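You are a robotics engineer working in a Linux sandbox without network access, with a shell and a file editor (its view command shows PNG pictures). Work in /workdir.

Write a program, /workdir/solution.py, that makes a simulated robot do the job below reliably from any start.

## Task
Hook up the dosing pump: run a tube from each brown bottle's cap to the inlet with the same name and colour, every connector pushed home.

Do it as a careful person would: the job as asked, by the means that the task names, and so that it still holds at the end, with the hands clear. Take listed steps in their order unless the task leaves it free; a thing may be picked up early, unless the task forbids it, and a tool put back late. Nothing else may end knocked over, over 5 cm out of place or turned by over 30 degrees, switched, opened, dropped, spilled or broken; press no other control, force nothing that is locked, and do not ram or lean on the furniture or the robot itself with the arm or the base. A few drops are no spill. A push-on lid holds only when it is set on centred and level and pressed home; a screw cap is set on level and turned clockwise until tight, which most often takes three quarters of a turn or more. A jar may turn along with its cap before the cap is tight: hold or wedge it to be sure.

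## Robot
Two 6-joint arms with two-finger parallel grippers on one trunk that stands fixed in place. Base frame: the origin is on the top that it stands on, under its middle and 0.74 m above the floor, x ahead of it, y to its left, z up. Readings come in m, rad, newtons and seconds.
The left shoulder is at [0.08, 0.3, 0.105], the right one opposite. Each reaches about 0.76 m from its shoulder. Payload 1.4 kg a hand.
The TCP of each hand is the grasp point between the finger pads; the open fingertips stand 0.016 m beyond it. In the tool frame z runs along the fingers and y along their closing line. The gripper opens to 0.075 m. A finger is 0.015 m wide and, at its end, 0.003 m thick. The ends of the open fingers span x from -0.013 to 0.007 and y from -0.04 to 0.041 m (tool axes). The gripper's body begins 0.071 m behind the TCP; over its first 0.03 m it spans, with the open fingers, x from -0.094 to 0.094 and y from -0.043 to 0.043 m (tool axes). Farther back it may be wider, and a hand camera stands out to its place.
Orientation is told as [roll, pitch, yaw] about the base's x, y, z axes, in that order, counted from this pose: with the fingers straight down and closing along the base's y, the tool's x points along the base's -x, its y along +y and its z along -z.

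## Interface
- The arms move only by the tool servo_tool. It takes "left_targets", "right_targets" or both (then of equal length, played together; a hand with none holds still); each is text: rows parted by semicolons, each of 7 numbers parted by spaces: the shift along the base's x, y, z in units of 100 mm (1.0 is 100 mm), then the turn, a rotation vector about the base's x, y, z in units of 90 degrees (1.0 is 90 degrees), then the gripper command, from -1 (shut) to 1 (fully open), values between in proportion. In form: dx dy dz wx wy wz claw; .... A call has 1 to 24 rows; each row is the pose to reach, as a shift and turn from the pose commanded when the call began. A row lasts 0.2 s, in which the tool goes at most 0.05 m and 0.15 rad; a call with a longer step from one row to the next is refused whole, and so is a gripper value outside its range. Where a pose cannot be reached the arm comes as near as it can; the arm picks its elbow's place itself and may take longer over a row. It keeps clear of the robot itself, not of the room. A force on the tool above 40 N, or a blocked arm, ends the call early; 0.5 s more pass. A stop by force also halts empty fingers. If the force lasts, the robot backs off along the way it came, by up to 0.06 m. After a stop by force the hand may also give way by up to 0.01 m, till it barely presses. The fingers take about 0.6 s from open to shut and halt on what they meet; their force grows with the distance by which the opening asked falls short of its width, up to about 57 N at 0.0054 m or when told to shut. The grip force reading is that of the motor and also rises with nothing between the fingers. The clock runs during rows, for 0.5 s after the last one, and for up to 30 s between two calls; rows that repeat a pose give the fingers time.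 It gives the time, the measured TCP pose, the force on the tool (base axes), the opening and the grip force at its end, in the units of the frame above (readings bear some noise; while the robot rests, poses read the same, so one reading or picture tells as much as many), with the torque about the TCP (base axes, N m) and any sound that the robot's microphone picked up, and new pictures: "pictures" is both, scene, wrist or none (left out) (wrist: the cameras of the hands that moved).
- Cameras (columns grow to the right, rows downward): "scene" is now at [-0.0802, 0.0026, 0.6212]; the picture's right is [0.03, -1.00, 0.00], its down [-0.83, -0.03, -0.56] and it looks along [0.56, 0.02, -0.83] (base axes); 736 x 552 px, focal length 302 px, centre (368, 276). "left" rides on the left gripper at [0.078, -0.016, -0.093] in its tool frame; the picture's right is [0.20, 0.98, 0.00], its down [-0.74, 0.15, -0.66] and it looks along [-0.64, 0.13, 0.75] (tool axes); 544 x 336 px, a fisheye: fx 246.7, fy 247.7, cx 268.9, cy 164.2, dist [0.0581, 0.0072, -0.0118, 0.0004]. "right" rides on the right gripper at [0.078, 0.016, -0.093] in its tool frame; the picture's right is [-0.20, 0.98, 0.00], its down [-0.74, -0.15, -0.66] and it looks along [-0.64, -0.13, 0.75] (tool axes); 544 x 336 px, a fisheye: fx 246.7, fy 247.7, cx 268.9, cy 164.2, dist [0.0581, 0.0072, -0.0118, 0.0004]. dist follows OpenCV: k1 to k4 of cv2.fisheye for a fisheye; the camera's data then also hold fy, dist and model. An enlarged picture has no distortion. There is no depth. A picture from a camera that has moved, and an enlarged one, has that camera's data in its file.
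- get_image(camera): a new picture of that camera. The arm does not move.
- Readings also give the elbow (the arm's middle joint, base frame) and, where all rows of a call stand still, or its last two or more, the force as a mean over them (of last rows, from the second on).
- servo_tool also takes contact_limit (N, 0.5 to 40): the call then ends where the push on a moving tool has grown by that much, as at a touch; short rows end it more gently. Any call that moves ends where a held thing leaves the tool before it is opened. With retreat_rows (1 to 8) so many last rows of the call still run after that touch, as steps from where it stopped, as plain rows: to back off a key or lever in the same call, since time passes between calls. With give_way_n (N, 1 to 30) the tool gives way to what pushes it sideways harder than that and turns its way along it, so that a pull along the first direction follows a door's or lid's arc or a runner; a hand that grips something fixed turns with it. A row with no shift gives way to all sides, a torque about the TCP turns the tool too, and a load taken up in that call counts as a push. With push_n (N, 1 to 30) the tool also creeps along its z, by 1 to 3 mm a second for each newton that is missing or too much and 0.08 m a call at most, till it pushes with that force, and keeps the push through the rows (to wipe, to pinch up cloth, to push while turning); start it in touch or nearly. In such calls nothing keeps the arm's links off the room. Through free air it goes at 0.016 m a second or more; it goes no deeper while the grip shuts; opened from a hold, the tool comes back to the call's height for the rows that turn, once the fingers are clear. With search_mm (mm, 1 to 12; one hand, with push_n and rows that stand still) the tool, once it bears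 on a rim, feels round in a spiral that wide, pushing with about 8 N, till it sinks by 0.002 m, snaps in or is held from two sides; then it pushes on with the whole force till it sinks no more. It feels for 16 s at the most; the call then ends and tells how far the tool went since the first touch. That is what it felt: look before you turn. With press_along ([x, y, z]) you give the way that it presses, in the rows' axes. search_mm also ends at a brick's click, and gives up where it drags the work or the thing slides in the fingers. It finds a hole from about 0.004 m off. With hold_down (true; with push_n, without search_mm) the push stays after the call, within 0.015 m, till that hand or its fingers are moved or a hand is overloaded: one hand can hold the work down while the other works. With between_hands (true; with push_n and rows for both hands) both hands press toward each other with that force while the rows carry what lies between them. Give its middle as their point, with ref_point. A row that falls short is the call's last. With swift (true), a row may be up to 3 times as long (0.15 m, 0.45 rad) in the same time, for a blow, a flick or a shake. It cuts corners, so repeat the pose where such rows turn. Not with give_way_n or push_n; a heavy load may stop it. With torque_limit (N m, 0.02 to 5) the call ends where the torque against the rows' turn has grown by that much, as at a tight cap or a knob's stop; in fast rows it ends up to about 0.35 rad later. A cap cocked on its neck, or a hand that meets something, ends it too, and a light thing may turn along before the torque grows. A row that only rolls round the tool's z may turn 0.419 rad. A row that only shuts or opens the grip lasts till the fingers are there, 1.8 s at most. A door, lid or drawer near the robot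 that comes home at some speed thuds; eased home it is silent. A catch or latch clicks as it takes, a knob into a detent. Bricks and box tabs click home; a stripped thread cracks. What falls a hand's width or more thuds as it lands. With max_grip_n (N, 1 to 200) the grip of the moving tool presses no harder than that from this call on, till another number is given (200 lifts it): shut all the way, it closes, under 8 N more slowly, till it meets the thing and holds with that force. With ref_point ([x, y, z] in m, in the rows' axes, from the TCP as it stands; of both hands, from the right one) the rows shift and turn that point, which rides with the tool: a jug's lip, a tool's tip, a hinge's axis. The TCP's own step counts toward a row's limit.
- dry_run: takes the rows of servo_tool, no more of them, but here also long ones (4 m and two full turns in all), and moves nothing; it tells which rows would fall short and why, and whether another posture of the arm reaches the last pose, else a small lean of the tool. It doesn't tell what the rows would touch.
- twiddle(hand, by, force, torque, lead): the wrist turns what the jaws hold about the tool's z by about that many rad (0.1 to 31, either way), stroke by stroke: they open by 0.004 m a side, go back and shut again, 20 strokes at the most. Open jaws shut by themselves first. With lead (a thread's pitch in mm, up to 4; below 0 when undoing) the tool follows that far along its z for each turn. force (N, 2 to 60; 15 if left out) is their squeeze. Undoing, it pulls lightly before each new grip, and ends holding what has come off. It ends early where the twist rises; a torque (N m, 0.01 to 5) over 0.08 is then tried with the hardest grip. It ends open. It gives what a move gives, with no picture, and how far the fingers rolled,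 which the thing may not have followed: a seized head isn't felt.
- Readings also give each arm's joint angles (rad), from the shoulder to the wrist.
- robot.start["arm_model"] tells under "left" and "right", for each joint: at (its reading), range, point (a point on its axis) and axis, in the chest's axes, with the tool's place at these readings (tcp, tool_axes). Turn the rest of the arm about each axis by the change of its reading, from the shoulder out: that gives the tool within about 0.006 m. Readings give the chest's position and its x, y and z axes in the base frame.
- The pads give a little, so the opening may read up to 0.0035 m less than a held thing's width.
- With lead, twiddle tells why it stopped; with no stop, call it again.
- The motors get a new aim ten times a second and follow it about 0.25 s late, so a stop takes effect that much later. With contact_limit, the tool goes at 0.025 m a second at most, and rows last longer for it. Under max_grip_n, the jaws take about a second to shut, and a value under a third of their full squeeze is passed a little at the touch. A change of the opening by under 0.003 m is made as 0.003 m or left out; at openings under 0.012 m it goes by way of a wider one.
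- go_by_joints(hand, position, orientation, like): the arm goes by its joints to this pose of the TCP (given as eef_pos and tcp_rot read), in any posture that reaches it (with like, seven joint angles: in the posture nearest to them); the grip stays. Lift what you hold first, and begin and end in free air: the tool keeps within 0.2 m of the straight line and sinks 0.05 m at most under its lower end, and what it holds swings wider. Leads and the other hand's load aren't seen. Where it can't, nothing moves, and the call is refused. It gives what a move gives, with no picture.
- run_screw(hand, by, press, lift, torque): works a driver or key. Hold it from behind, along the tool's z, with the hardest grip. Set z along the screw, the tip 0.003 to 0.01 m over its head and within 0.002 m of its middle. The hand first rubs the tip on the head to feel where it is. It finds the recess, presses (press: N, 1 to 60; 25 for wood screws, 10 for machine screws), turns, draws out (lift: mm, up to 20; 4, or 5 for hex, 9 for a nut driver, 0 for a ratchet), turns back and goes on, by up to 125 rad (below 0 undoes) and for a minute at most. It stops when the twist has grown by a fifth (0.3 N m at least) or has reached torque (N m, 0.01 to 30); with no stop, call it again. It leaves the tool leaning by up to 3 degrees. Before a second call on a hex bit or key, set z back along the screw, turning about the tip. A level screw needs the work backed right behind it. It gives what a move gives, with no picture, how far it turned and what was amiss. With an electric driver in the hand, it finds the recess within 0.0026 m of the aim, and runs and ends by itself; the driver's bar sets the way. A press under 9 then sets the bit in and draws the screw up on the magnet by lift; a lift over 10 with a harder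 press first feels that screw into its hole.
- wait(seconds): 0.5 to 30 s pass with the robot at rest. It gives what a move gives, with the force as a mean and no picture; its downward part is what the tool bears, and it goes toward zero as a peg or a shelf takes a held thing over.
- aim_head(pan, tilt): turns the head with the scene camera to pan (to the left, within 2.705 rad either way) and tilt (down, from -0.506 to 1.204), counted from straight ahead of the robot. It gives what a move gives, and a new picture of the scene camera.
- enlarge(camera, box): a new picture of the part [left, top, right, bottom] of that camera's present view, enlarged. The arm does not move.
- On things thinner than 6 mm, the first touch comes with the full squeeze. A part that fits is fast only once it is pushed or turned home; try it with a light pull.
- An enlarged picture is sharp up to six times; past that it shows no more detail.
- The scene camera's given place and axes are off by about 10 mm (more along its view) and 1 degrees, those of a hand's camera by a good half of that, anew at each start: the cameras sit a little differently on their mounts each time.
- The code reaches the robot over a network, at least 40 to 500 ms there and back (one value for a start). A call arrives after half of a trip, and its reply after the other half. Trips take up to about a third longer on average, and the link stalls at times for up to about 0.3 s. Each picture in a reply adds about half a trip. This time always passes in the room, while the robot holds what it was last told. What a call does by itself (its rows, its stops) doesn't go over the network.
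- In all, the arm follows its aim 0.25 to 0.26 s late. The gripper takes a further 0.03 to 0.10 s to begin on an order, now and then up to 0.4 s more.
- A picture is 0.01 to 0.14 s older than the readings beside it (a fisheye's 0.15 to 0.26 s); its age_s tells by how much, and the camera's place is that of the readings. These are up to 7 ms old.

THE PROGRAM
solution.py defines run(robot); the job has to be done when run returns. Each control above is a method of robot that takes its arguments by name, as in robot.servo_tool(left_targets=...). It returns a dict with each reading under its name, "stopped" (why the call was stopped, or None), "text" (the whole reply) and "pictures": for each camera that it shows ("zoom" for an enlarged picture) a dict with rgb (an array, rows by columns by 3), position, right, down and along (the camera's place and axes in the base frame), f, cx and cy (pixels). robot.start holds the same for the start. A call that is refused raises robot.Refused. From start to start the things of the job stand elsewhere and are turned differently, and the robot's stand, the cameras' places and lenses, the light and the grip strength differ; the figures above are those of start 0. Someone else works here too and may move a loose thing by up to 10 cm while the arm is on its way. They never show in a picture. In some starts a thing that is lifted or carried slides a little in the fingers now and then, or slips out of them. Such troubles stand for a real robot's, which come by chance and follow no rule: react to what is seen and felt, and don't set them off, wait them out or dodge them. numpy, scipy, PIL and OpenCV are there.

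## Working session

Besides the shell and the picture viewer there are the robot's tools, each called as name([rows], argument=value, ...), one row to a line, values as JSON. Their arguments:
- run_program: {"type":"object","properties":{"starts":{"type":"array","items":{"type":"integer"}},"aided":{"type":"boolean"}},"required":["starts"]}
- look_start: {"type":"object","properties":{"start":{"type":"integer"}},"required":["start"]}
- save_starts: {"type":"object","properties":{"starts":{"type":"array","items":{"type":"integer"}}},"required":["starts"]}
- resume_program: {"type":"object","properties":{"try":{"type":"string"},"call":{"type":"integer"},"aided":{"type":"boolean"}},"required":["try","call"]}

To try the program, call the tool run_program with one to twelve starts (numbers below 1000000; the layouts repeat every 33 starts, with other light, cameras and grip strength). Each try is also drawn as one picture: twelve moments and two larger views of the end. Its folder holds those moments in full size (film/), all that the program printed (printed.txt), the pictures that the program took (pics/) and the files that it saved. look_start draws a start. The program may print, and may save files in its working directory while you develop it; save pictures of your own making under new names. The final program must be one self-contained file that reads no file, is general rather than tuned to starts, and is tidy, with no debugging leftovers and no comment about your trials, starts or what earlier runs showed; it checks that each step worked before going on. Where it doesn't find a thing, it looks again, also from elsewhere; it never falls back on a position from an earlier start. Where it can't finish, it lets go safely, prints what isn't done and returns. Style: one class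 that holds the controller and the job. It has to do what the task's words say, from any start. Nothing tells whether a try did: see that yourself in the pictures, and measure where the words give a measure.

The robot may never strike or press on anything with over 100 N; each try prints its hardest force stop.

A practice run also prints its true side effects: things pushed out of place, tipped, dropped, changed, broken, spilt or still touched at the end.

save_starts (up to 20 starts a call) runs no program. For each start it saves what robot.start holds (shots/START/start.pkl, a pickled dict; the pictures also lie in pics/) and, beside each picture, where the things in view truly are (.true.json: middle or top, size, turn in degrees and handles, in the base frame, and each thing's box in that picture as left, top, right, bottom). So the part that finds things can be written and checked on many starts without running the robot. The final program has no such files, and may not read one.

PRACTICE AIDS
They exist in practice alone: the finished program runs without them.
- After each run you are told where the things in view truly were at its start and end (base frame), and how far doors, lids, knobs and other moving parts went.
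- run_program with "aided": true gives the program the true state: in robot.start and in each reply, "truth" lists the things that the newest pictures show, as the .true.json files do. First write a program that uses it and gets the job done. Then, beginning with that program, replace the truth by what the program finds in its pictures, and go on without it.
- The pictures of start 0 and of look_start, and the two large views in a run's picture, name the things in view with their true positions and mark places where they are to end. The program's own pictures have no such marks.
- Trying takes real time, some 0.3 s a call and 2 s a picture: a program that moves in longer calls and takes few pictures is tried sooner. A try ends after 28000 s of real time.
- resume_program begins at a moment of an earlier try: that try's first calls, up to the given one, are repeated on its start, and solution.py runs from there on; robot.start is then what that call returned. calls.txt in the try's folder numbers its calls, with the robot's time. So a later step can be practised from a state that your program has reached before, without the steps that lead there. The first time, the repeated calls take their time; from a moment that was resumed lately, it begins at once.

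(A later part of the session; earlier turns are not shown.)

```bash
cd /workdir && cat src/0_head.py src/2_move.py src/8_job.py
```

```text
"""Hooks up the dosing pump: one tube from each bottle's cap to the inlet of the same colour.

Each hand takes one end of a tube, swings the connector round in its fingers against a bottle rack
until the spigot points along the fingers, and pushes it into its socket until it snaps.
"""
import re
from itertools import combinations

import cv2
import numpy as np
from scipy import ndimage
from scipy.optimize import least_squares, linear_sum_assignment
from scipy.signal import fftconvolve
from scipy.spatial import ConvexHull
from scipy.spatial.transform import Rotation

HANDS = ("left", "right")
SIDE = {"left": 1, "right": -1}
OTHER = {"left": "right", "right": "left"}
AHEAD, LEFT, UP = np.eye(3)
FLAT = np.array([1.0, 1.0, 0.0])
TCP = np.zeros(3)
FINGERS_DOWN = np.diag([-1.0, 1.0, -1.0])

# The arm: base yaw, shoulder, elbow, wrist pitch, wrist swing, roll.
SHOULDER = (0.02, 0.105)
UPPER_ARM, FOREARM, FOREARM_BEND, WRIST = 0.2641, 0.2522, 0.2402, 0.074
TCP_OFFSET = np.array([0.044, 0.0, 0.1663])
JOINT_LOW = np.array([-2.583, -1.536, 0.55, -1.536, -1.536, -2.059])
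JOINT_HIGH = np.array([2.583, 2.059, 3.054, 1.536, 1.536, 2.059])
JOINT_MARGIN = 0.05
JOINT_STIFFNESS = np.array([78.0, 78.0, 75.0, 9.0, 9.0, 5.0])

# The hand in its tool frame; its shape as balls (x, y, z, radius), for a finger with y from its pad.
FULL_OPENING = 0.075
FINGER_APEX = np.array([-0.005, 0.0, 0.016])
FINGER_CORNER = np.array([0.007, 0.0, 0.016])
FINGER_BALLS = np.array([(-0.003, 0.0, 0.012, 0.004), (0.004, 0.003, 0.0, 0.004), (0.002, 0.005, -0.015, 0.006),
                         (0.0, 0.008, -0.032, 0.008), (-0.002, 0.013, -0.05, 0.011), (-0.016, 0.003, 0.0, 0.004),
                         (-0.03, 0.005, -0.016, 0.006), (-0.046, 0.008, -0.035, 0.008),
                         (-0.066, 0.011, -0.052, 0.01), (-0.084, 0.013, -0.06, 0.011)])
BODY_BALLS = np.array([(x, y, -0.076, 0.013) for x in (-0.082, -0.056, -0.03, -0.003) for y in (-0.031, 0.031)]
                      + [(-0.044, 0.0, z, 0.031) for z in (-0.1, -0.13, -0.16)] + [(-0.082, 0.0, -0.097, 0.014)])
CAMERA_BALLS = np.array([(0.086, 0.018, -0.103, 0.019)] + [(x, 0.14 * x + 0.006, -0.112, 0.009)
                                                           for x in (0.0, 0.02, 0.04, 0.06)])

# A connector as (place along its axis, radius): spigot, barrel with taper, sleeve.
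CONNECTOR = (((0.018, 0.00143), (0.017, 0.00193), (0.009, 0.00193)),
             ((0.009, 0.00594), (-0.008, 0.00594), (-0.011, 0.0032)),
             ((-0.011, 0.0032), (-0.018, 0.0028)))
SPIGOT_TIP, BARREL_FACE, BARREL_RADIUS = 0.018, 0.009, 0.006
TUBE_SPAN = 0.494
# Round a socket: the radii of its pale middle and its coloured field; its circles as (radius, depth, what is beyond).
SOCKET_PATTERN = {"cap": (0.0026, 0.005, 0.016), "inlet": (0.009, 0.0125, 0.017)}
SOCKET_CIRCLES = {"cap": ((0.0024, 0.0, "lighter"), (0.0031, 0.0, "coloured")),
                  "inlet": ((0.0024, 0.0, "lighter"), (0.0107, 0.0003, "coloured"))}
SOCKET_HEIGHT = {"cap": 0.104, "inlet": 0.078}
RACK_HALF_DEPTH = 0.043

# The angle between the fingers and the spigot when a connector is taken from the table.
PICK_ANGLE = np.radians(62)
# Below this height a hand that turns or travels could get its camera under a plugged tube.
TRAVEL_HEIGHT = 0.17
# From this height on the fingers are clear of a tube that they have just plugged in.
CLEAR_HEIGHT = 0.31
PICK_OFFSET, SWING_RADIUS, SWING_DEPTH, EDGE_STEP = 0.003, 0.024, 0.0065, 0.005
LOOSE_GRIP, FULL_GRIP = 1, 200
EDGE_AXES = Rotation.from_rotvec(-0.44 * LEFT).as_matrix() @ FINGERS_DOWN


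class PumpHookup:
    """The controller of both arms and the job that they do.

    A mishap that a later step can make good raises InterruptedError; RuntimeError ends the job.
    """

    def __init__(self, robot):
        self.robot = robot
        self.now = robot.start
        self.sounds = ""
        self.opening = dict.fromkeys(HANDS, FULL_OPENING)
        self.held = dict.fromkeys(HANDS)
        self.lens = {hand: np.zeros(3) for hand in HANDS}
        self.bias = {hand: np.zeros(3) for hand in HANDS}
        self.mount = {hand: self.in_tool_frame(self.camera_of(robot.start["pictures"][hand]), *self.pose(hand))
                      for hand in HANDS}
        self.head = None
        self.sockets, self.pairs, self.obstacles = [], [], []
        self.lying, self.spare, self.misses = [], [], []
        self.edge = {}
        self.lost_at = {hand: self.where(hand) for hand in HANDS}
        self.row = 0.0
        self.middle = 0.0

    # ---------------------------------------------------------------- moving

    def call(self, control, **arguments):
        reply = getattr(self.robot, control)(**arguments)
        if "left_eef_pos" in reply:
            self.now = reply
        self.sounds += " ".join(line for line in reply["text"].splitlines() if line.startswith("heard"))
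        return reply

    def pose(self, hand):
        R = Rotation.from_euler("xyz", self.now[hand + "_tcp_rot"]).as_matrix() @ FINGERS_DOWN
        return np.array(self.now[hand + "_eef_pos"]), R

    def where(self, hand, point=TCP):
        p, R = self.pose(hand)
        return p + R @ point

    def joints(self, hand):
        return self.joints_for(hand, *self.pose(hand))

    def force(self, hand):
        return np.array(self.now[hand + "_wrist_force"])

    def rows(self, hand, track):
        """The poses of a track as rows, counted from its first pose."""
        p0, R0 = track[0]
        claw = 2 * self.opening[hand] / FULL_OPENING - 1
        rows = (np.r_[(p - p0) * 10, self.turn_of(R @ R0.T) / (np.pi / 2), claw] for p, R in track[1:])
        return ";".join(" ".join(f"{x:.5f}" for x in row) for row in rows)

    def play(self, paths, pace=1.0, rest=0, **options):
        """Runs through joint waypoints; each path begins where its arm's command stands. Tells why it stopped."""
        self.check_holds(paths, "")
        tracks = {hand: [self.chain(hand, path[0])[:2]] for hand, path in paths.items()}
        for leg in range(max(map(len, paths.values())) - 1):
            ends = {hand: (path[min(leg, len(path) - 1)], path[min(leg + 1, len(path) - 1)])
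                    for hand, path in paths.items()}
            count = 1
            for hand, (a, b) in ends.items():
                for q in np.linspace(a, b, 5):
                    speed = self.jacobian(hand, q, TCP) @ (b - a) / pace
                    count = max(count, np.linalg.norm(speed[:3]) / 0.04, np.linalg.norm(speed[3:]) / 0.12)
            for hand, (a, b) in ends.items():
                tracks[hand] += [self.chain(hand, q)[:2] for q in np.linspace(a, b, int(np.ceil(count)) + 1)[1:]]
        for track in tracks.values():
            track += track[-1:] * rest
        for first in range(0, min(map(len, tracks.values())) - 1, 24):
            rows = {hand + "_targets": self.rows(hand, track[first:first + 25]) for hand, track in tracks.items()}
            stopped = self.call("servo_tool", **rows, **options)["stopped"]
            self.check_holds(paths, stopped or "")
            if stopped:
                return stopped
        return None

    def has_barrel(self, hand):
        return 0.008 < self.now[hand + "_width"] < 0.0128

    def check_holds(self, hands, stopped):
        """Opens a hand whose connector is gone, so that it does not drag the tube along."""
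        for hand in hands:
            if self.held[hand] and (f"{hand} hand): the held thing left" in stopped or not self.has_barrel(hand)):
                self.held[hand], self.lost_at[hand] = None, self.where(hand)
                self.grip(hand, 0.03, max_grip_n=FULL_GRIP)
                raise InterruptedError(f"the {hand} hand has lost its connector")

    def go(self, goals, **options):
        """Takes each hand from where it is through its joint waypoints; tells of a touch that was asked for."""
        stopped = self.play({hand: [self.joints(hand), *path] for hand, path in goals.items()}, **options)
        if stopped and "contact_limit" not in options:
            raise InterruptedError(stopped)
        return bool(stopped)

    def reach(self, hand, place, R, point=TCP):
        """Joints that bring a point of the tool to a place, with the hand leaning outward as far as it must."""
        across = self.unit(np.cross(place - self.arm_base(hand), UP))
        for lean in np.arange(0, 1.9, 0.02):
            leaned = self.turn(lean * across) @ R
            q = self.joints_for(hand, place - leaned @ point, leaned)
            if q[3] < JOINT_HIGH[3] - JOINT_MARGIN and q[2] > JOINT_LOW[2] + JOINT_MARGIN:
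                return np.clip(q, JOINT_LOW + JOINT_MARGIN, JOINT_HIGH - JOINT_MARGIN)
        raise RuntimeError(f"the {hand} hand cannot reach {place.round(2)}")

    def upright(self, hand, place, camera_side=None):
        """Joints for the fingers down at a place, with the camera toward the arm's base or as given."""
        if camera_side is None:
            camera_side = self.unit((self.arm_base(hand) - place) * FLAT)
        return self.reach(hand, place, self.grip_axes(-UP, camera_side, 0.0))

    def shift(self, hand, step, **options):
        p, R = self.pose(hand)
        return self.go({hand: [self.reach(hand, p + step * part, R) for part in (0.5, 1.0)]}, **options)

    def settle(self, hand, place, R, point=TCP, tolerance=0.001):
        """Goes to a pose and makes up for what the soft joints leave out; the height matters less."""
        for _ in range(8):
            self.go({hand: [self.reach(hand, place, R, point)]}, pace=0.5, rest=1)
            if np.linalg.norm(self.force(hand)) > 8:
                raise InterruptedError(f"something is in the {hand} hand's way")
            if np.linalg.norm((self.where(hand, point) - place) * [1, 1, 0.3]) < tolerance:
                break

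    def bear_down(self, hand, place, R, point):
        """Lowers a point of the tool toward a place till it bears lightly on something; tells whether it does."""
        for _ in range(10):
            self.go({hand: [self.reach(hand, place, R, point)]}, pace=0.08, contact_limit=3)
            height = self.where(hand, point)[2]
            self.shift(hand, -0.006 * UP, pace=0.5, rest=1)
            if height - self.where(hand, point)[2] < 0.001 or self.force(hand)[2] > 5.5:
                return True
            if self.where(hand, point)[2] < place[2] + 0.002:
                break
        return False

    def grip(self, hand, opening, **options):
        self.opening[hand] = opening
        self.go({hand: []}, rest=3, **options)

    def rise(self, hands, height=TRAVEL_HEIGHT):
        """Takes these hands straight up to where they can turn and travel."""
        low = {hand: self.pose(hand) for hand in hands if self.where(hand)[2] < height - 0.025}
        if low:
            self.go({hand: [self.reach(hand, p + UP * (height - p[2]) * part, R) for part in (0.2, 0.6, 1.0)]
                     for hand, (p, R) in low.items()}, pace=0.7)

    def park(self, hands):
        """Swings these hands out to the sides, clear of the work and of the head's view."""
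        self.rise(hands)
        goals = {hand: [np.array([0.9 * SIDE[hand], -0.1, 1.5, 1.0, 0.0, 0.0])] for hand in hands}
        if any(np.abs(goals[hand][0] - self.joints(hand)).max() > 0.1 for hand in hands):
            self.go(goals)

    def travel(self, hand, q, distance=0.235):
        """Takes a hand to these joints; the other parks or, with the tube, waits this far off on its own side."""
        other, goals = OTHER[hand], {hand: [q]}
        self.rise(HANDS)
        if self.held[other]:
            y = self.chain(hand, q)[0][1] + distance * SIDE[other]
            goals[other] = [self.upright(other, np.array([self.row + 0.19, y, TRAVEL_HEIGHT - 0.01]),
                                         self.heading(1.6 * SIDE[other]))]
        else:
            self.park([other])
        self.go(goals, pace=0.7)

    def clearance(self, hand, p, R, opening):
        """The least distance between the hand and what stands on the bench."""
        finger = FINGER_BALLS + [0, opening / 2, 0, 0]
        balls = np.vstack([finger, finger * [1, -1, 1, 1], BODY_BALLS, CAMERA_BALLS * [1, -SIDE[hand], 1, 1]])
        return (self.distance_to_obstacles(p + balls[:, :3] @ R.T) - balls[:, 3]).min()

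    def distance_to_obstacles(self, points):
        distances = []
        for middle, along, half, radius, top in self.obstacles:
            local = np.abs((points - middle) @ np.c_[along, np.cross(UP, along)]) - half
            aside = np.linalg.norm(np.maximum(local, 0), axis=1) + np.minimum(local.max(1), 0) - radius
            gaps = np.c_[aside, points[:, 2] - top]
            distances.append(np.linalg.norm(np.maximum(gaps, 0), axis=1) + np.minimum(gaps.max(1), 0))
        return np.min(distances, 0)

    @staticmethod
    def say(message):
        print(message)

    # ---------------------------------------------------------------- the job

    def urgency(self, connector):
        """Tubes near the bottles go first, before the plugged ones hang over them."""
        misses = sum(np.linalg.norm(c["middle"] - connector["middle"]) < 0.02 for c in self.misses)
        return -0.06 * connector["middle"][0] - 0.02 * misses

    def look_for(self, choose):
        """Chooses among the connectors that the head sees, else among those that the hands find as well."""
        self.park(HANDS)
        self.follow_pump()
        self.survey()
        choice = choose()
        if choice is None:
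            self.search()
            choice = choose()
        if choice is None:
            raise RuntimeError("no end of the tube is within reach")
        return choice

    def take_first_end(self):
        """Takes an end of a free tube."""
        def choose():
            options = [(grasp["score"] + self.urgency(c), hand, c, grasp["proper"])
                       for c in self.lying for hand in HANDS if (c["middle"][1] - self.middle) * SIDE[hand] > -0.08
                       for grasp in [self.best_grasp(hand, c) or self.best_grasp(hand, c, False)] if grasp]
            return max(options, key=lambda option: option[0])[1:] if options else None

        self.pick(*self.look_for(choose))

    def take_second_end(self, hand):
        """Takes the other end of the tube that the other hand holds; after a few misses it starts afresh."""
        holder = self.held[OTHER[hand]]
        holder["tries"] += 1
        connector = holder["tries"] < 5 and self.find_other_end(OTHER[hand])
        if not connector:
            holder["proper"] = False
        elif self.pick(hand, connector):
            self.held[hand]["proper"] = False
            if self.share_a_tube():
                self.held[hand]["proper"], holder["tries"], self.spare = True, 0, list(self.lying)
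            else:
                self.say("the hands do not hold the same tube")

    def take_loose_end(self, hand):
        """Takes up again the end that has left this hand while the other end is plugged in."""
        def choose():
            loose = [c for c in self.lying if self.nearest(self.spare, c["middle"])[1] > 0.01]
            connector = self.nearest(loose, self.lost_at[hand])[0]
            return connector if connector and self.best_grasp(hand, connector, False) else None

        self.pick(hand, self.look_for(choose), False)

    def step(self, ends, pair):
        """Does the next thing that this pair of sockets needs, going by what the hands hold."""
        open_ends = [hand for hand, socket in ends.items() if not socket["plugged"]]
        empty = [hand for hand in open_ends if not self.held[hand]]
        awry = [hand for hand in open_ends if self.held[hand] and not self.held[hand]["proper"]]
        unready = [hand for hand in open_ends if self.held[hand] and not self.held[hand]["swung"]]
        if len(empty) == 2:
            self.take_first_end()
        elif awry:
            self.put_down(awry[0])
        elif empty and len(open_ends) == 2:
            self.take_second_end(empty[0])
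        elif empty:
            self.take_loose_end(empty[0])
        elif unready:
            socket = ends[unready[0]]
            self.ready_connector(unready[0], socket, next(s for s in pair if s is not socket))
        else:
            self.plug(open_ends[0], ends[open_ends[0]])

    def hook_up(self, cap, inlet):
        """Runs a tube from a cap to its inlet; the inlet comes first."""
        cap_hand = "left" if cap["place"][1] > inlet["place"][1] else "right"
        ends = {cap_hand: inlet} if cap["plugged"] else {OTHER[cap_hand]: inlet, cap_hand: cap}
        for _ in range(40):
            if cap["plugged"] and inlet["plugged"]:
                return
            try:
                self.step(ends, (cap, inlet))
            except InterruptedError as mishap:
                self.say(str(mishap))
        raise RuntimeError("a tube could not be hooked up")

    def prepare(self):
        self.park(HANDS)
        self.find_sockets()
        self.map_bench()
        self.survey()
        for hand in HANDS:
            self.calibrate_lens(hand)
            self.calibrate_reach(hand)
            self.find_edge(hand)
            self.park([hand])
        self.pairs.sort(key=lambda pair: (abs(pair[0]["place"][1] - self.middle) > 0.205, pair[0]["place"][1]))

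    def work(self):
        """Hooks up one pair after the other, and each time looks whether what was plugged in is still in."""
        for _ in range(8):
            undone = [pair for pair in self.pairs if not all(socket["plugged"] for socket in pair)]
            if not undone:
                return
            self.hook_up(*undone[0])
            self.park(HANDS)
            self.follow_pump()
            for socket in self.open_sockets():
                socket["plugged"] = False

    def finish(self):
        for hand in HANDS:
            try:
                self.put_down(hand)
                self.park([hand])
            except (InterruptedError, RuntimeError, self.robot.Refused) as trouble:
                self.say(f"the {hand} hand could not be put away: {trouble}")
        missing = sum(not (cap["plugged"] and inlet["plugged"]) for cap, inlet in self.pairs) if self.pairs else 4
        self.say(f"not done: {missing} of the four tubes are not hooked up" if missing else "all tubes are hooked up")

    def run(self):
        try:
            self.prepare()
            self.work()
        except (InterruptedError, RuntimeError, self.robot.Refused) as trouble:
            self.say(f"giving up: {trouble}")
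        self.finish()


def run(robot):
    PumpHookup(robot).run()
```

```bash
cd /workdir && python3 rk.py '062_start45' | cut -c1-260 | head -40; grep -n "inspect" runs/062_start45/log.txt | cut -c1-200 | head -40
```

```text
== 062_start45
 114 l [0,15 61°] -> 22 y315: top12 felt3 x2 z3 | 62/3 59/2 54/2 35/-3 30/-3 18/-2 [-4,17 22°]
 137 r [2,13 56°] -> 17 y-209: top10 felt3 x2 z2 | 56/3 55/2 52/2 45/0 26/-2 19/-1 [0,14 24°]
 156 r [0,14 24°] -> 17 y-209: top12 felt4 x-2 z2 | 24/2 21/2 17/3 [-0,14 17°]
 322 r [1,14 56°] -> 21 y-209: top10 felt3 x2 z2 | 56/2 54/2 53/2 50/2 40/1 19/-1 [-1,14 24°]
 344 l [-6,14 58°] -> 11 y315: top8 felt3 x6 z2 | 58/3 57/3 55/2 50/2 42/1 19/-2 18/-2 11/-1 [-10,14 11°]
 408 l [-7,16 49°] -> 11 y315: top8 felt2 x6 z2 | 49/2 48/2 47/2 41/2 32/1 22/1 14/0 11/0 [-9,14 5°]
 519 l [-7,15 49°] -> 11 y315: top8 felt2 x6 z3 | 49/3 49/3 48/2 45/2 34/1 21/0 16/0 14/0 10/1 [-9,14 5°]
 581 l [-8,15 48°] -> 11 y315: top8 felt3 x6 z2 | 48/2 44/2 37/2 29/1 22/1 13/1 [-9,14 8°]
 686 l [-7,16 48°] -> 11 y315: top8 felt2 x6 z2 | 48/2 47/2 46/3 40/2 27/1 19/1 16/1 14/0 12/1 [-8,14 8°]
 840 l [-1,14 60°] -> 19 y315: top10 felt3 x4 z2 | 61/3 60/2 58/2 50/1 28/-2 22/-2 17/-1 [-3,16 21°]
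 864 r [2,14 57°] -> 12 y-179: top11 felt3 x1 z2 | 56/2 55/2 52/1 42/-1 22/-1 14/-0 [0,15 19°]
 883 r [0,15 19°] -> 12 y-179: top12 felt4 x-2 z2 | 18/3 14/3 [-1,15 14°]
 1022 r [2,12 56°] -> 24 y-209: top10 felt3 x2 z2 | 56/2 55/2 54/2 52/2 40/0 24/-2 [0,13 34°]
 1041 r [0,13 34°] -> 24 y-209: top12 felt4 x-1 z3 | 34/3 33/2 31/3 30/3 29/1 29/1 26/0 [-0,14 26°]
 1065 l [1,14 61°] -> 7 y315: top11 felt3 x2 z2 | 61/2 59/2 55/2 43/0 22/-2 12/-0 7/0 [-4,16 10°]
28: 114   180   inspect left True ('(0.3 0.3 14.9)', 61.2, 0.6, 0.82) w 0.0104
38: 133   205   inspect left True ('(-3.5 -0.3 16.6)', 21.8, 1.0, 0.94) w 0.0104
40: 137   214   inspect right True ('(2.3 0.9 13.3)', 56.4, -1.9, 0.74) w 0.0104
50: 156   240   inspect right True ('(0.4 0.4 14.1)', 24.2, 0.0, 0.85) w 0.0104
57: 172   261   inspect right True ('(-0.3 0.5 14.5)', 16.6, 0.4, 0.88) w 0.0104
61: 179   273   inspect left True ('(-4.1 -0.2 16.8)', 22.3, 1.1, 0.98) w 0.0104
83: 242   346   inspect right True ('(-1.0 0.6 15.2)', 17.0, -0.3, 0.89) w 0.0104
119: 322   464   inspect right True ('(0.9 0.7 13.6)', 56.0, -2.0, 0.76) w 0.0104
129: 340   489   inspect right True ('(-0.6 0.5 14.0)', 24.2, 0.3, 0.88) w 0.0104
131: 344   498   inspect left True ('(-6.1 0.0 13.7)', 58.1, 3.4, 0.7) w 0.0104
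143: 365   527   inspect left True ('(-10.1 0.5 14.4)', 10.8, -0.1, 0.97) w 0.0102
144: 367   529   inspect left True ('(-10.0 0.6 14.4)', 10.8, -0.0, 0.94) w 0.0102
156: 408   614   inspect left True ('(-6.9 0.4 15.5)', 48.7, 2.3, 0.89) w 0.0104
168: 427   640   inspect left True ('(-9.0 0.3 14.4)', 4.9, 0.1, 0.83) w 0.0104
169: 429   642   inspect left True ('(-9.4 0.3 14.5)', 5.0, 0.1, 0.81) w 0.0104
181: 472   727   inspect left True ('(-9.2 0.9 15.8)', 73.0, -1.1, 0.87) w 0.0104
182: 474   729   inspect left True ('(-8.8 0.6 15.2)', 73.3, -1.2, 0.86) w 0.0104
194: 519   817   inspect left True ('(-7.1 0.5 15.4)', 49.4, 1.9, 0.91) w 0.0104
207: 540   845   inspect left True ('(-9.1 0.7 14.4)', 5.4, 0.1, 0.84) w 0.0104
208: 542   847   inspect left True ('(-9.0 0.5 14.7)', 5.3, -0.1, 0.77) w 0.0104
220: 581   930   inspect left True ('(-7.5 0.4 15.2)', 48.3, 2.2, 0.97) w 0.0104
230: 599   954   inspect left True ('(-9.2 0.6 14.3)', 7.7, -0.1, 0.86) w 0.0104
231: 601   956   inspect left True ('(-9.2 0.8 14.5)', 7.9, 0.1, 0.83) w 0.0104
243: 642  1041   inspect left True ('(-10.8 1.0 13.7)', 68.3, -0.8, 0.95) w 0.0104
244: 644  1042   inspect left True ('(-10.7 0.8 13.4)', 68.6, -0.9, 0.95) w 0.0104
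256: 686  1128   inspect left True ('(-7.2 0.5 15.7)', 48.3, 2.4, 0.92) w 0.0104
269: 706  1156   inspect left True ('(-8.5 0.4 14.2)', 8.0, -0.0, 0.83) w 0.0104
273: 713  1167   inspect right True ('(-1.5 0.8 15.2)', 25.2, -0.2, 0.88) w 0.0104
294: 752  1217   inspect left True ('(-8.1 0.8 13.8)', 7.9, -0.2, 0.85) w 0.0104
332: 840  1342   inspect left True ('(-0.9 0.2 14.0)', 60.3, 1.5, 0.8) w 0.0104
343: 860  1369   inspect left True ('(-3.4 -0.1 15.5)', 21.1, 0.9, 0.89) w 0.0104
345: 864  1378   inspect right True ('(2.5 0.6 13.9)', 56.6, -1.4, 0.68) w 0.0104
355: 883  1404   inspect right True ('(0.4 0.9 15.1)', 19.0, 0.2, 0.88) w 0.0104
361: 898  1422   inspect right True ('(-0.7 1.1 15.3)', 13.5, 0.1, 0.91) w 0.0104
365: 905  1434   inspect left True ('(-4.4 0.3 15.7)', 21.5, 0.7, 0.91) w 0.0104
388: 940  1479   inspect right True ('(-0.1 0.7 14.9)', 13.7, -0.1, 0.89) w 0.0104
425:1022  1600   inspect right True ('(2.3 0.6 12.0)', 56.2, -2.4, 0.69) w 0.0104
435:1041  1627   inspect right True ('(0.4 0.5 13.3)', 33.5, 0.3, 0.84) w 0.0104
446:1061  1652   inspect right True ('(-0.2 0.6 13.8)', 26.1, 0.1, 0.86) w 0.0104
448:1065  1661   inspect left True ('(1.0 0.5 13.5)', 61.1, 1.1, 0.82) w 0.0104
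```

```bash
cd /workdir && cat src/4_see2.py src/6_pick.py
```

```text
    # ---------------------------------------------------------------- seeing the hand

    def lens_shift(self, cam, p, R, width):
        """Where the hand's camera truly sits, from where it shows the two open fingertips."""
        place = R.T @ (cam["place"] - p)
        rgb = cv2.GaussianBlur(cam["rgb"], (0, 0), 1.0)
        grey = rgb.max(-1)
        seen, true = [], []
        for side in (-1, 1):
            corner = np.array([0.006, side * (width / 2 + 0.0015), 0.016])
            xs, ys = np.meshgrid(np.arange(-0.02, 0.016, 1e-4), np.arange(-0.02, 0.02, 2e-4), indexing="ij")
            points = corner + np.stack([xs, ys, 0 * xs], -1)
            patch = self.sample(grey, self.project(cam, p + points @ R.T))
            dark, bright = np.percentile(patch, [3, 70])
            labels = ndimage.label(ndimage.binary_opening(patch < 0.6 * dark + 0.4 * bright, np.ones((3, 3))))[0]
            if bright < 1.6 * dark or not labels[0].any():
                return None
            rows, columns = np.nonzero(labels == np.bincount(labels[0][labels[0] > 0]).argmax())
            top = rows >= rows.max() - 5
            if rows.max() > len(xs) - 3 or np.ptp(columns[top]) > 25:
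                return None
            seen.append([points[rows.max(), 0, 0], points[0, columns[top], 1].mean(), corner[2]])
            true.append(corner)
        seen, true = np.array(seen) - place, np.array(true)
        scale = (true[1, 1] - true[0, 1]) / (seen[1, 1] - seen[0, 1])
        shift = true.mean(0) - scale * seen.mean(0) - place
        return shift if np.linalg.norm(shift) < 0.02 and abs(seen[0, 0] - seen[1, 0]) < 0.003 else None

    def held_connector(self, cam):
        """The middle and the spigot's direction of the connector between the fingers (all in the tool frame)."""
        grip = self.project(cam, np.array([0.003, 0.0, 0.013]))
        blobs = [blob for blob in self.blue_blobs(cam, 100, shadows=False)
                 if len(blob["edge"]) and np.linalg.norm(blob["edge"] - grip, axis=1).min() < 0.08 * cam["f"]]
        if not blobs:
            return None
        edge = np.concatenate([blob["edge"] for blob in blobs])
        rays = self.rays(cam, edge)
        at_tips = cam["place"] + rays * (FINGER_CORNER[2] - cam["place"][2]) / rays[:, 2:]
        behind_finger = (at_tips[:, 1] * np.sign(cam["place"][1]) > 0.0025) & (at_tips[:, 0] < FINGER_CORNER[0] + 0.001)
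        edge = edge[(np.abs(at_tips[:, 1]) < 0.011) & (at_tips[:, 0] > -0.003) & ~behind_finger]
        if len(edge) < 30:
            return None

        def inliers(gap, grain):
            return (1 / (1 + (gap / grain) ** 2)).sum()

        fits = []
        for angle in (0.0, 0.2, 0.4, 0.7, 1.0):
            axis = np.array([np.sin(angle), 0.0, np.cos(angle)])
            starts = (np.array([x, y, 0.0145]) for x in np.arange(-0.009, 0.009, 0.0007) for y in (-0.001, 0, 0.001))
            middle = max(starts, key=lambda c: inliers(self.outline_gap(cam, c, axis, edge), 5e-4))
            fits.append(self.fit_connector(cam, edge, middle, axis,
                                           lambda c, a: [c[1] / 0.002, a[1] / 0.02, (c[2] - 0.0145) / 0.001],
                                           (4e-4, 2e-4, 1e-4)))
        middle, axis, gap = max(fits, key=lambda fit: inliers(fit[2], 1.5e-4))
        close = np.abs(gap) < 0.0002
        to_tip = np.linalg.norm(edge - self.project(cam, middle + SPIGOT_TIP * axis), axis=1) / cam["f"]
        if (close & (to_tip < 0.02)).sum() < 6:
            return None
        return {"middle": middle, "axis": axis, "fit": close.sum() / (np.abs(gap) < 0.0015).sum()}

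    # ---------------------------------------------------------------- taking a tube

    def connector_axes(self, connector):
        axis = self.unit(connector["axis"] * FLAT)
        return np.c_[axis, np.cross(UP, axis), UP]

    def grasp_pose(self, connector, grasp):
        """Where the fingertips meet the bench for a grasp, and the tool's axes."""
        axes = self.connector_axes(connector)
        return connector["middle"] + axes @ grasp["apex"], axes @ grasp["axes"]

    def best_grasp(self, hand, connector, proper=True):
        """The grasp with the most room. Only a proper one leaves the connector fit to be swung round."""
        styles = [(PICK_ANGLE, 1, 0.0, True)]
        if not proper:
            styles += [(np.pi / 2, way, roll, False) for way in (1, -1) for roll in (0.0, 0.12, -0.12)]
        others = [c for c in self.lying if np.linalg.norm((c["middle"] - connector["middle"])[:2]) > 0.008]
        options = []
        for angle, way, roll, fit in styles:
            for yaw in (0.0, 0.2, -0.2, 0.4, -0.4):
                grasp = {"axes": self.turn(yaw * UP) @ self.turn(roll * AHEAD) @ self.grip_axes(way * AHEAD, UP, angle),
                         "apex": -BARREL_RADIUS * UP - (PICK_OFFSET * (AHEAD + self.heading(yaw)) if fit else 0.0),
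                         "way": way, "proper": fit, "opening": 0.02 + 0.015 * abs(yaw)}
                place, R = self.grasp_pose(connector, grasp)
                p = place - R @ FINGER_APEX
                if self.joint_room(self.joints_for(hand, p + self.bias[hand] + 0.01 * UP, R)) < 0.02:
                    continue
                room = self.clearance(hand, p, R, grasp["opening"])
                crowd = min(self.room_at(place + R @ [x, side * (grasp["opening"] / 2 + 0.0015), 0], others)
                            for x in (-0.005, 0.008) for side in (-1, 1))
                if room > (0.003 if fit else -0.001):
                    options.append(dict(grasp, score=min(room, 0.012) + min(crowd, 0.01) - 0.006 * abs(yaw)
                                        - 0.05 * abs(roll) - (0.0 if fit else 0.02)))
        return max(options, key=lambda option: option["score"], default=None)

    def recognise(self, hand, connector):
        """This connector of the head's as the hand sees it, going by all the connectors in view."""
        guess = connector["middle"] * FLAT + self.bias[hand] + BARREL_RADIUS * UP
        seen = [c for c in self.lying_connectors(self.hand_view(hand, guess, 0.06), guess[2], 0.005) if c["fit"] > 0.5]

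        def misfit(candidate):
            offset = (candidate["middle"] - connector["middle"]) * FLAT
            turned = np.linalg.norm(np.cross(candidate["axis"], connector["axis"]))
            rest = sum(min(self.nearest(self.lying, c["middle"] - offset)[1] / 0.005, 2.0) ** 2 for c in seen)
            return (np.linalg.norm(offset - self.bias[hand] * FLAT) / 0.012) ** 2 + (turned / 0.2) ** 2 + rest

        return min((c for c in seen if self.nearest([c], guess)[1] < 0.03), key=misfit, default=None)

    def pick(self, hand, connector, proper=True):
        """Takes a connector from the bench; tells whether it did."""
        place, R = self.grasp_pose(connector, self.best_grasp(hand, connector, proper))
        place = place + self.bias[hand]
        self.opening[hand] = 0.0
        self.go({hand: [self.reach(hand, place + z * UP, R, FINGER_APEX) for z in (TRAVEL_HEIGHT, 0.09)]})
        self.opening[hand] = 0.035
        for offset in ((0.0, 0.0, 0.07), (0.025, 0.0, 0.05), (0.0, 0.0, 0.035)):
            self.go({hand: [self.reach(hand, place + offset, R, FINGER_APEX)]}, rest=1)
            seen = self.recognise(hand, connector)
            if seen:
                break
        grasp = seen and self.best_grasp(hand, dict(connector, axis=seen["axis"]), proper)
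        self.misses.append(connector)
        if not grasp:
            self.say("the connector is not where it was seen")
            return False
        self.opening[hand] = grasp["opening"]
        for height in (0.03, 0.016):
            place, R = self.grasp_pose(seen, grasp)
            self.settle(hand, place + height * UP, R, FINGER_APEX, 0.002)
            cam = self.hand_view(hand, seen["middle"], 0.03)
            closer, gap = self.nearest([c for c in self.lying_connectors(cam, seen["middle"][2], 0.004)
                                        if c["fit"] > 0.6 and c["axis"] @ seen["axis"] > 0.8], seen["middle"])
            if gap < 0.012:
                seen = closer
        place, R = self.grasp_pose(seen, grasp)
        self.settle(hand, place + 0.012 * UP, R, FINGER_APEX)
        for _ in range(3):
            self.go({hand: [self.reach(hand, place - 0.015 * UP, R, FINGER_APEX)]}, pace=0.2, contact_limit=3)
            if self.where(hand, FINGER_APEX)[2] < place[2] + 0.005:
                break
        self.opening[hand] = 0.015
        self.shift(hand, -0.002 * UP, rest=1)
        self.grip(hand, 0.0, max_grip_n=FULL_GRIP)
        self.lying = [c for c in self.lying if c is not connector]
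        if not self.has_barrel(hand):
            self.say(f"the {hand} hand did not get hold of one barrel")
            self.let_go(hand)
            return False
        self.misses.pop()
        self.held[hand] = {"way": grasp["way"], "proper": grasp["proper"], "swung": False, "tries": 0}
        self.shift(hand, 0.05 * UP, pace=0.5)
        # A neighbouring tube that has got wedged in beside the barrel drops out of a loose grip.
        for force in (LOOSE_GRIP, FULL_GRIP):
            self.grip(hand, 0.0, max_grip_n=force)
        return True

    def let_go(self, hand):
        self.held[hand], self.lost_at[hand] = None, self.where(hand)
        self.grip(hand, 0.028)
        self.shift(hand, 0.04 * UP, pace=0.5)

    def free_spot(self, aheads, ys):
        """The spot of the open bench that is farthest from the lying tubes and from where picking has failed."""
        return max((np.array([self.row + ahead, y, 0.0]) for ahead in aheads for y in ys),
                   key=lambda spot: min(self.room_at(spot, self.lying + self.misses[-3:]), 0.025))

    def carrying(self, hand, y, height=TRAVEL_HEIGHT, x=None):
        """Joints for holding a connector over the open bench with its tube toward the middle."""
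        place = np.array([self.row + 0.17 if x is None else x, y, height]) + self.bias[hand]
        return self.reach(hand, place, self.grip_axes(self.held[hand]["way"] * SIDE[hand] * LEFT, UP, 1.3))

    def put_down(self, hand):
        """Lays a held connector on a free spot of this hand's side, its spigot outward."""
        if not self.held[hand]:
            return
        x, y, _ = self.free_spot((0.16, 0.14, 0.18, 0.12, 0.2), self.middle + SIDE[hand] * np.array([0.2, 0.23, 0.17]))
        self.travel(hand, self.carrying(hand, y, x=x), 0.36)
        self.go({hand: [self.carrying(hand, y, z, x) for z in (0.1, 0.05)]}, pace=0.6)
        for _ in range(3):
            if self.where(hand)[2] > 0.03 + self.bias[hand][2]:
                self.go({hand: [self.carrying(hand, y, 0.005, x)]}, pace=0.25, contact_limit=3)
        self.let_go(hand)

    def lay_out(self, hand):
        """Hoists a tube till it hangs free of any that cross it, and lays its end on a free spot; returns that spot."""
        side, path = SIDE[hand], []
        spot = self.free_spot((0.18, 0.19, 0.17, 0.2, 0.16, 0.21, 0.15), [-0.12 * side])
        for aside, height, pitch in ((0.34, 0.22, 1.1), (0.26, 0.33, 0.7), (0.17, 0.43, 0.2), (0.09, 0.5, -0.3),
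                                     (0.0, 0.5, -0.3), (0.02, 0.42, 0.0), (0.12, 0.34, 0.5), (0.25, 0.26, 0.9)):
            hanging = spot + self.bias[hand] + [-0.015, side * aside, height]
            out = self.unit((hanging - self.arm_base(hand)) * FLAT)
            fingers, outward = np.cos(pitch) * out - np.sin(pitch) * UP, side * np.cross(UP, out)
            spigot = np.sin(PICK_ANGLE) * outward + np.cos(PICK_ANGLE) * fingers
            path.append(self.reach(hand, hanging + 0.085 * spigot * FLAT,
                                   self.grip_axes(fingers, self.held[hand]["way"] * outward, 0.0)))
        self.travel(hand, path[0])
        self.go({hand: path[1:5]}, pace=0.6)
        self.call("wait", seconds=2.0)
        self.go({hand: path[5:] + [self.carrying(hand, spot[1] + 0.45 * side, x=spot[0])]}, pace=0.5)
        return spot

    def find_other_end(self, hand):
        """Lays the other end of this hand's tube where the other hand can take it, and returns its connector."""
        for _ in range(3):
            spot = self.lay_out(hand)
            end, gap = self.nearest(self.survey([-SIDE[hand]]), spot)
            if gap < 0.15 and self.best_grasp(OTHER[hand], end):
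                return end
            self.misses.append({"middle": spot, "axis": LEFT})
        return None

    def share_a_tube(self):
        """Whether the hands hold the two ends of one tube: it comes taut when they part."""
        self.rise(HANDS)
        self.go({hand: [self.carrying(hand, self.middle + SIDE[hand] * (TUBE_SPAN / 2 - 0.045))] for hand in HANDS},
                pace=0.6)
        span = np.linalg.norm(self.where("left") - self.where("right"))
        for _ in range(3):
            taut = self.shift("left", (TUBE_SPAN + 0.03 - span) * LEFT, pace=0.25, contact_limit=3)
            span, before = np.linalg.norm(self.where("left") - self.where("right")), span
            if not taut or span > TUBE_SPAN - 0.035 or span < before + 0.005:
                break
        self.shift("left", -0.07 * LEFT)
        return taut and span < TUBE_SPAN + 0.012

    def inspect(self, hand):
        """Measures how the connector sits in the fingers; tells whether it could."""
        cam = self.hand_view(hand, self.where(hand, np.array([0.003, 0.0, 0.016])), 0.026)
        seen = self.held_connector(self.in_tool_frame(cam, *self.pose(hand)))
        if not seen or seen["fit"] < 0.55:
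            return False
        self.held[hand].update(seen, tip=seen["middle"] + SPIGOT_TIP * seen["axis"],
                               angle=np.arctan2(seen["axis"][0], seen["axis"][2]))
        return True
```

```bash
cd /workdir && sed -n 108,182p runs/062_start45/log.txt | cut -c1-230; cat src/dev.py | head -150
```

```text
 284   394   closing; apex off (-1.3 -0.8 -0.1) z 3.9 F [ 0.2 -1.3  1.8]
 288   399   -> True w 0.0104
 288   399 --- step 7
 295   423 lay_out right (319.2 120.0)
 296   423 survey *(302.7 127.4)94/1.0 (366.0 175.1)93/1.0 (339.6 -264.2)-88/1.0 (408.6 -320.4)-83/1.0
 296   423 pick left (302.7 127.4 6.0) True score 0.0219 open 0.020 roll 0.00
 311   442   closing; apex off (0.9 -1.0 0.3) z 10.4 F [0.3 1.  0.8]
 315   447   -> True w 0.0104
 318   456   span 0.495 [-0.1 -0.4 -0.8] [-0.4  0.1 -0.1]
 319   458 share True
 319   458 --- step 8
 322   464   inspect right True ('(0.9 0.7 13.6)', 56.0, -2.0, 0.76) w 0.0104
 322   464 swing right 21 (450.2 -209.8 0.9)
 325   470     bear_down True from (-1.3 -0.9 36.5) to (1.7 1.3 22.3) F [0.7 0.5 5. ]
 331   477     felt 3 from (460.3 -211.2 2.2) to (452.6 -210.3 2.4) level -8.4 F [ 2.6 -0.9 -0.7]
 332   478     rocked 56 (11.8 0.0 2.3) F [ 2.4 -0.7 -0.7] w 0.0112
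 333   480     rocked 54 (11.1 0.0 2.3) F [ 2.  -0.7 -0.1] w 0.0112
 334   482     rocked 53 (10.7 0.0 2.3) F [ 1.7 -0.6  0.4] w 0.0112
 335   483     rocked 50 (9.4 0.0 2.0) F [3.9 0.5 1.2] w 0.0112
 336   485     rocked 40 (6.0 0.0 0.8) F [2.6 0.1 0.5] w 0.0112
 337   486     rocked 19 (-2.1 0.0 -1.3) F [3.  0.6 0.7] w 0.0112
 340   489   inspect right True ('(-0.6 0.5 14.0)', 24.2, 0.3, 0.88) w 0.0104
 340   489 --- step 9
 344   498   inspect left True ('(-6.1 0.0 13.7)', 58.1, 3.4, 0.7) w 0.0104
 344   498 swing left 11 (449.1 315.6 -0.4)
 348   505     bear_down True from (-1.0 -0.0 43.4) to (4.2 0.3 20.5) F [-0.6  1.2  4. ]
 354   512     felt 3 from (458.6 315.3 2.5) to (454.6 314.6 2.5) level -11.4 F [ 2.1  0.1 -0.4]
 355   513     rocked 58 (12.5 0.0 2.6) F [2.9 0.  0. ] w 0.0112
 356   515     rocked 57 (12.0 0.0 2.6) F [3.3 0.1 0.2] w 0.0112
 357   517     rocked 55 (11.2 0.0 2.2) F [3.3 0.4 0.3] w 0.0112
 358   518     rocked 50 (9.4 0.0 2.5) F [2.9 0.  0.7] w 0.0112
 359   520     rocked 42 (6.7 0.0 1.2) F [ 3.8  0.2 -0.3] w 0.0112
 360   522     rocked 19 (-2.2 0.0 -1.9) F [ 2.6 -0.2 -0.8] w 0.0112
 361   523     rocked 18 (-2.9 0.0 -1.9) F [ 2.8  0.1 -0.3] w 0.0112
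 362   524     rocked 11 (-5.8 0.0 -0.7) F [3.7 0.4 0.1] w 0.0112
 365   527   inspect left True ('(-10.1 0.5 14.4)', 10.8, -0.1, 0.97) w 0.0102
 367   529   inspect left True ('(-10.0 0.6 14.4)', 10.8, -0.0, 0.94) w 0.0102
 367   529 --- step 10
 367   529 put_down left
 375   545 --- step 11
 383   573 lay_out right (339.2 120.0)
 384   573 survey *(329.6 111.1)82/0.9 (365.9 175.1)94/1.0 (339.6 -264.2)-88/1.0 (408.6 -320.4)-83/1.0
 384   573 pick left (329.6 111.1 6.0) True score 0.0220 open 0.020 roll 0.00
 397   591   closing; apex off (-0.6 0.6 -0.2) z 11.2 F [-0.3  0.7  0.4]
 401   597   -> True w 0.0104
 404   606   span 0.485 [-0.7  0.6  0. ] [-0.6 -0.3  0.4]
 405   607 share True
 405   607 --- step 12
 408   614   inspect left True ('(-6.9 0.4 15.5)', 48.7, 2.3, 0.89) w 0.0104
 408   614 swing left 11 (449.1 315.6 -0.4)
 411   620     bear_down True from (-1.1 -0.0 37.9) to (2.0 -0.8 19.5) F [-0.6  0.5  4.1]
 416   626     felt 2 from (457.1 315.7 1.1) to (455.4 315.0 1.5) level -12.4 F [ 1.8  0.  -0.2]
 417   627     rocked 49 (9.1 0.0 1.5) F [ 1.1  0.5 -0.1] w 0.0112
 418   629     rocked 48 (8.9 0.0 1.5) F [ 2.5  0.1 -0.1] w 0.0112
 419   630     rocked 47 (8.4 0.0 2.1) F [2.9 0.7 0.1] w 0.0112
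 420   632     rocked 41 (6.2 0.0 1.9) F [ 2.1  0.3 -0.3] w 0.0112
 421   633     rocked 32 (2.6 0.0 1.4) F [ 2.  -1.1 -0.5] w 0.0112
 422   635     rocked 22 (-1.4 0.0 0.7) F [ 2.9 -0.1  0.5] w 0.0112
 423   636     rocked 14 (-4.5 0.0 0.5) F [3.3 0.3 0. ] w 0.0112
 424   637     rocked 11 (-5.9 0.0 0.4) F [ 2.9 -0.8  0.2] w 0.0112
 427   640   inspect left True ('(-9.0 0.3 14.4)', 4.9, 0.1, 0.83) w 0.0104
 429   642   inspect left True ('(-9.4 0.3 14.5)', 5.0, 0.1, 0.81) w 0.0104
 429   642 --- step 13
 429   642 put_down left
 437   658 --- step 14
 445   686 lay_out right (339.2 120.0)
 446   686 survey *(337.5 111.7)78/0.9 (365.9 175.1)94/1.0 (339.6 -264.2)-88/1.0 (408.6 -320.4)-83/1.0
 446   686 pick left (337.5 111.7 6.0) True score 0.0220 open 0.020 roll 0.00
 461   706   closing; apex off (-0.6 1.6 -0.4) z 12.5 F [0.6 1.3 1.4]
 465   711   -> True w 0.0104
 468   719   span 0.484 [ 0.2 -0.2  0.1] [ 0.1  0.6 -0.7]
 469   720 share True
 469   720 --- step 15
 472   727   inspect left True ('(-9.2 0.9 15.8)', 73.0, -1.1, 0.87) w 0.0104
 474   729   inspect left True ('(-8.8 0.6 15.2)', 73.3, -1.2, 0.86) w 0.0104cat: src/dev.py: No such file or directory
```

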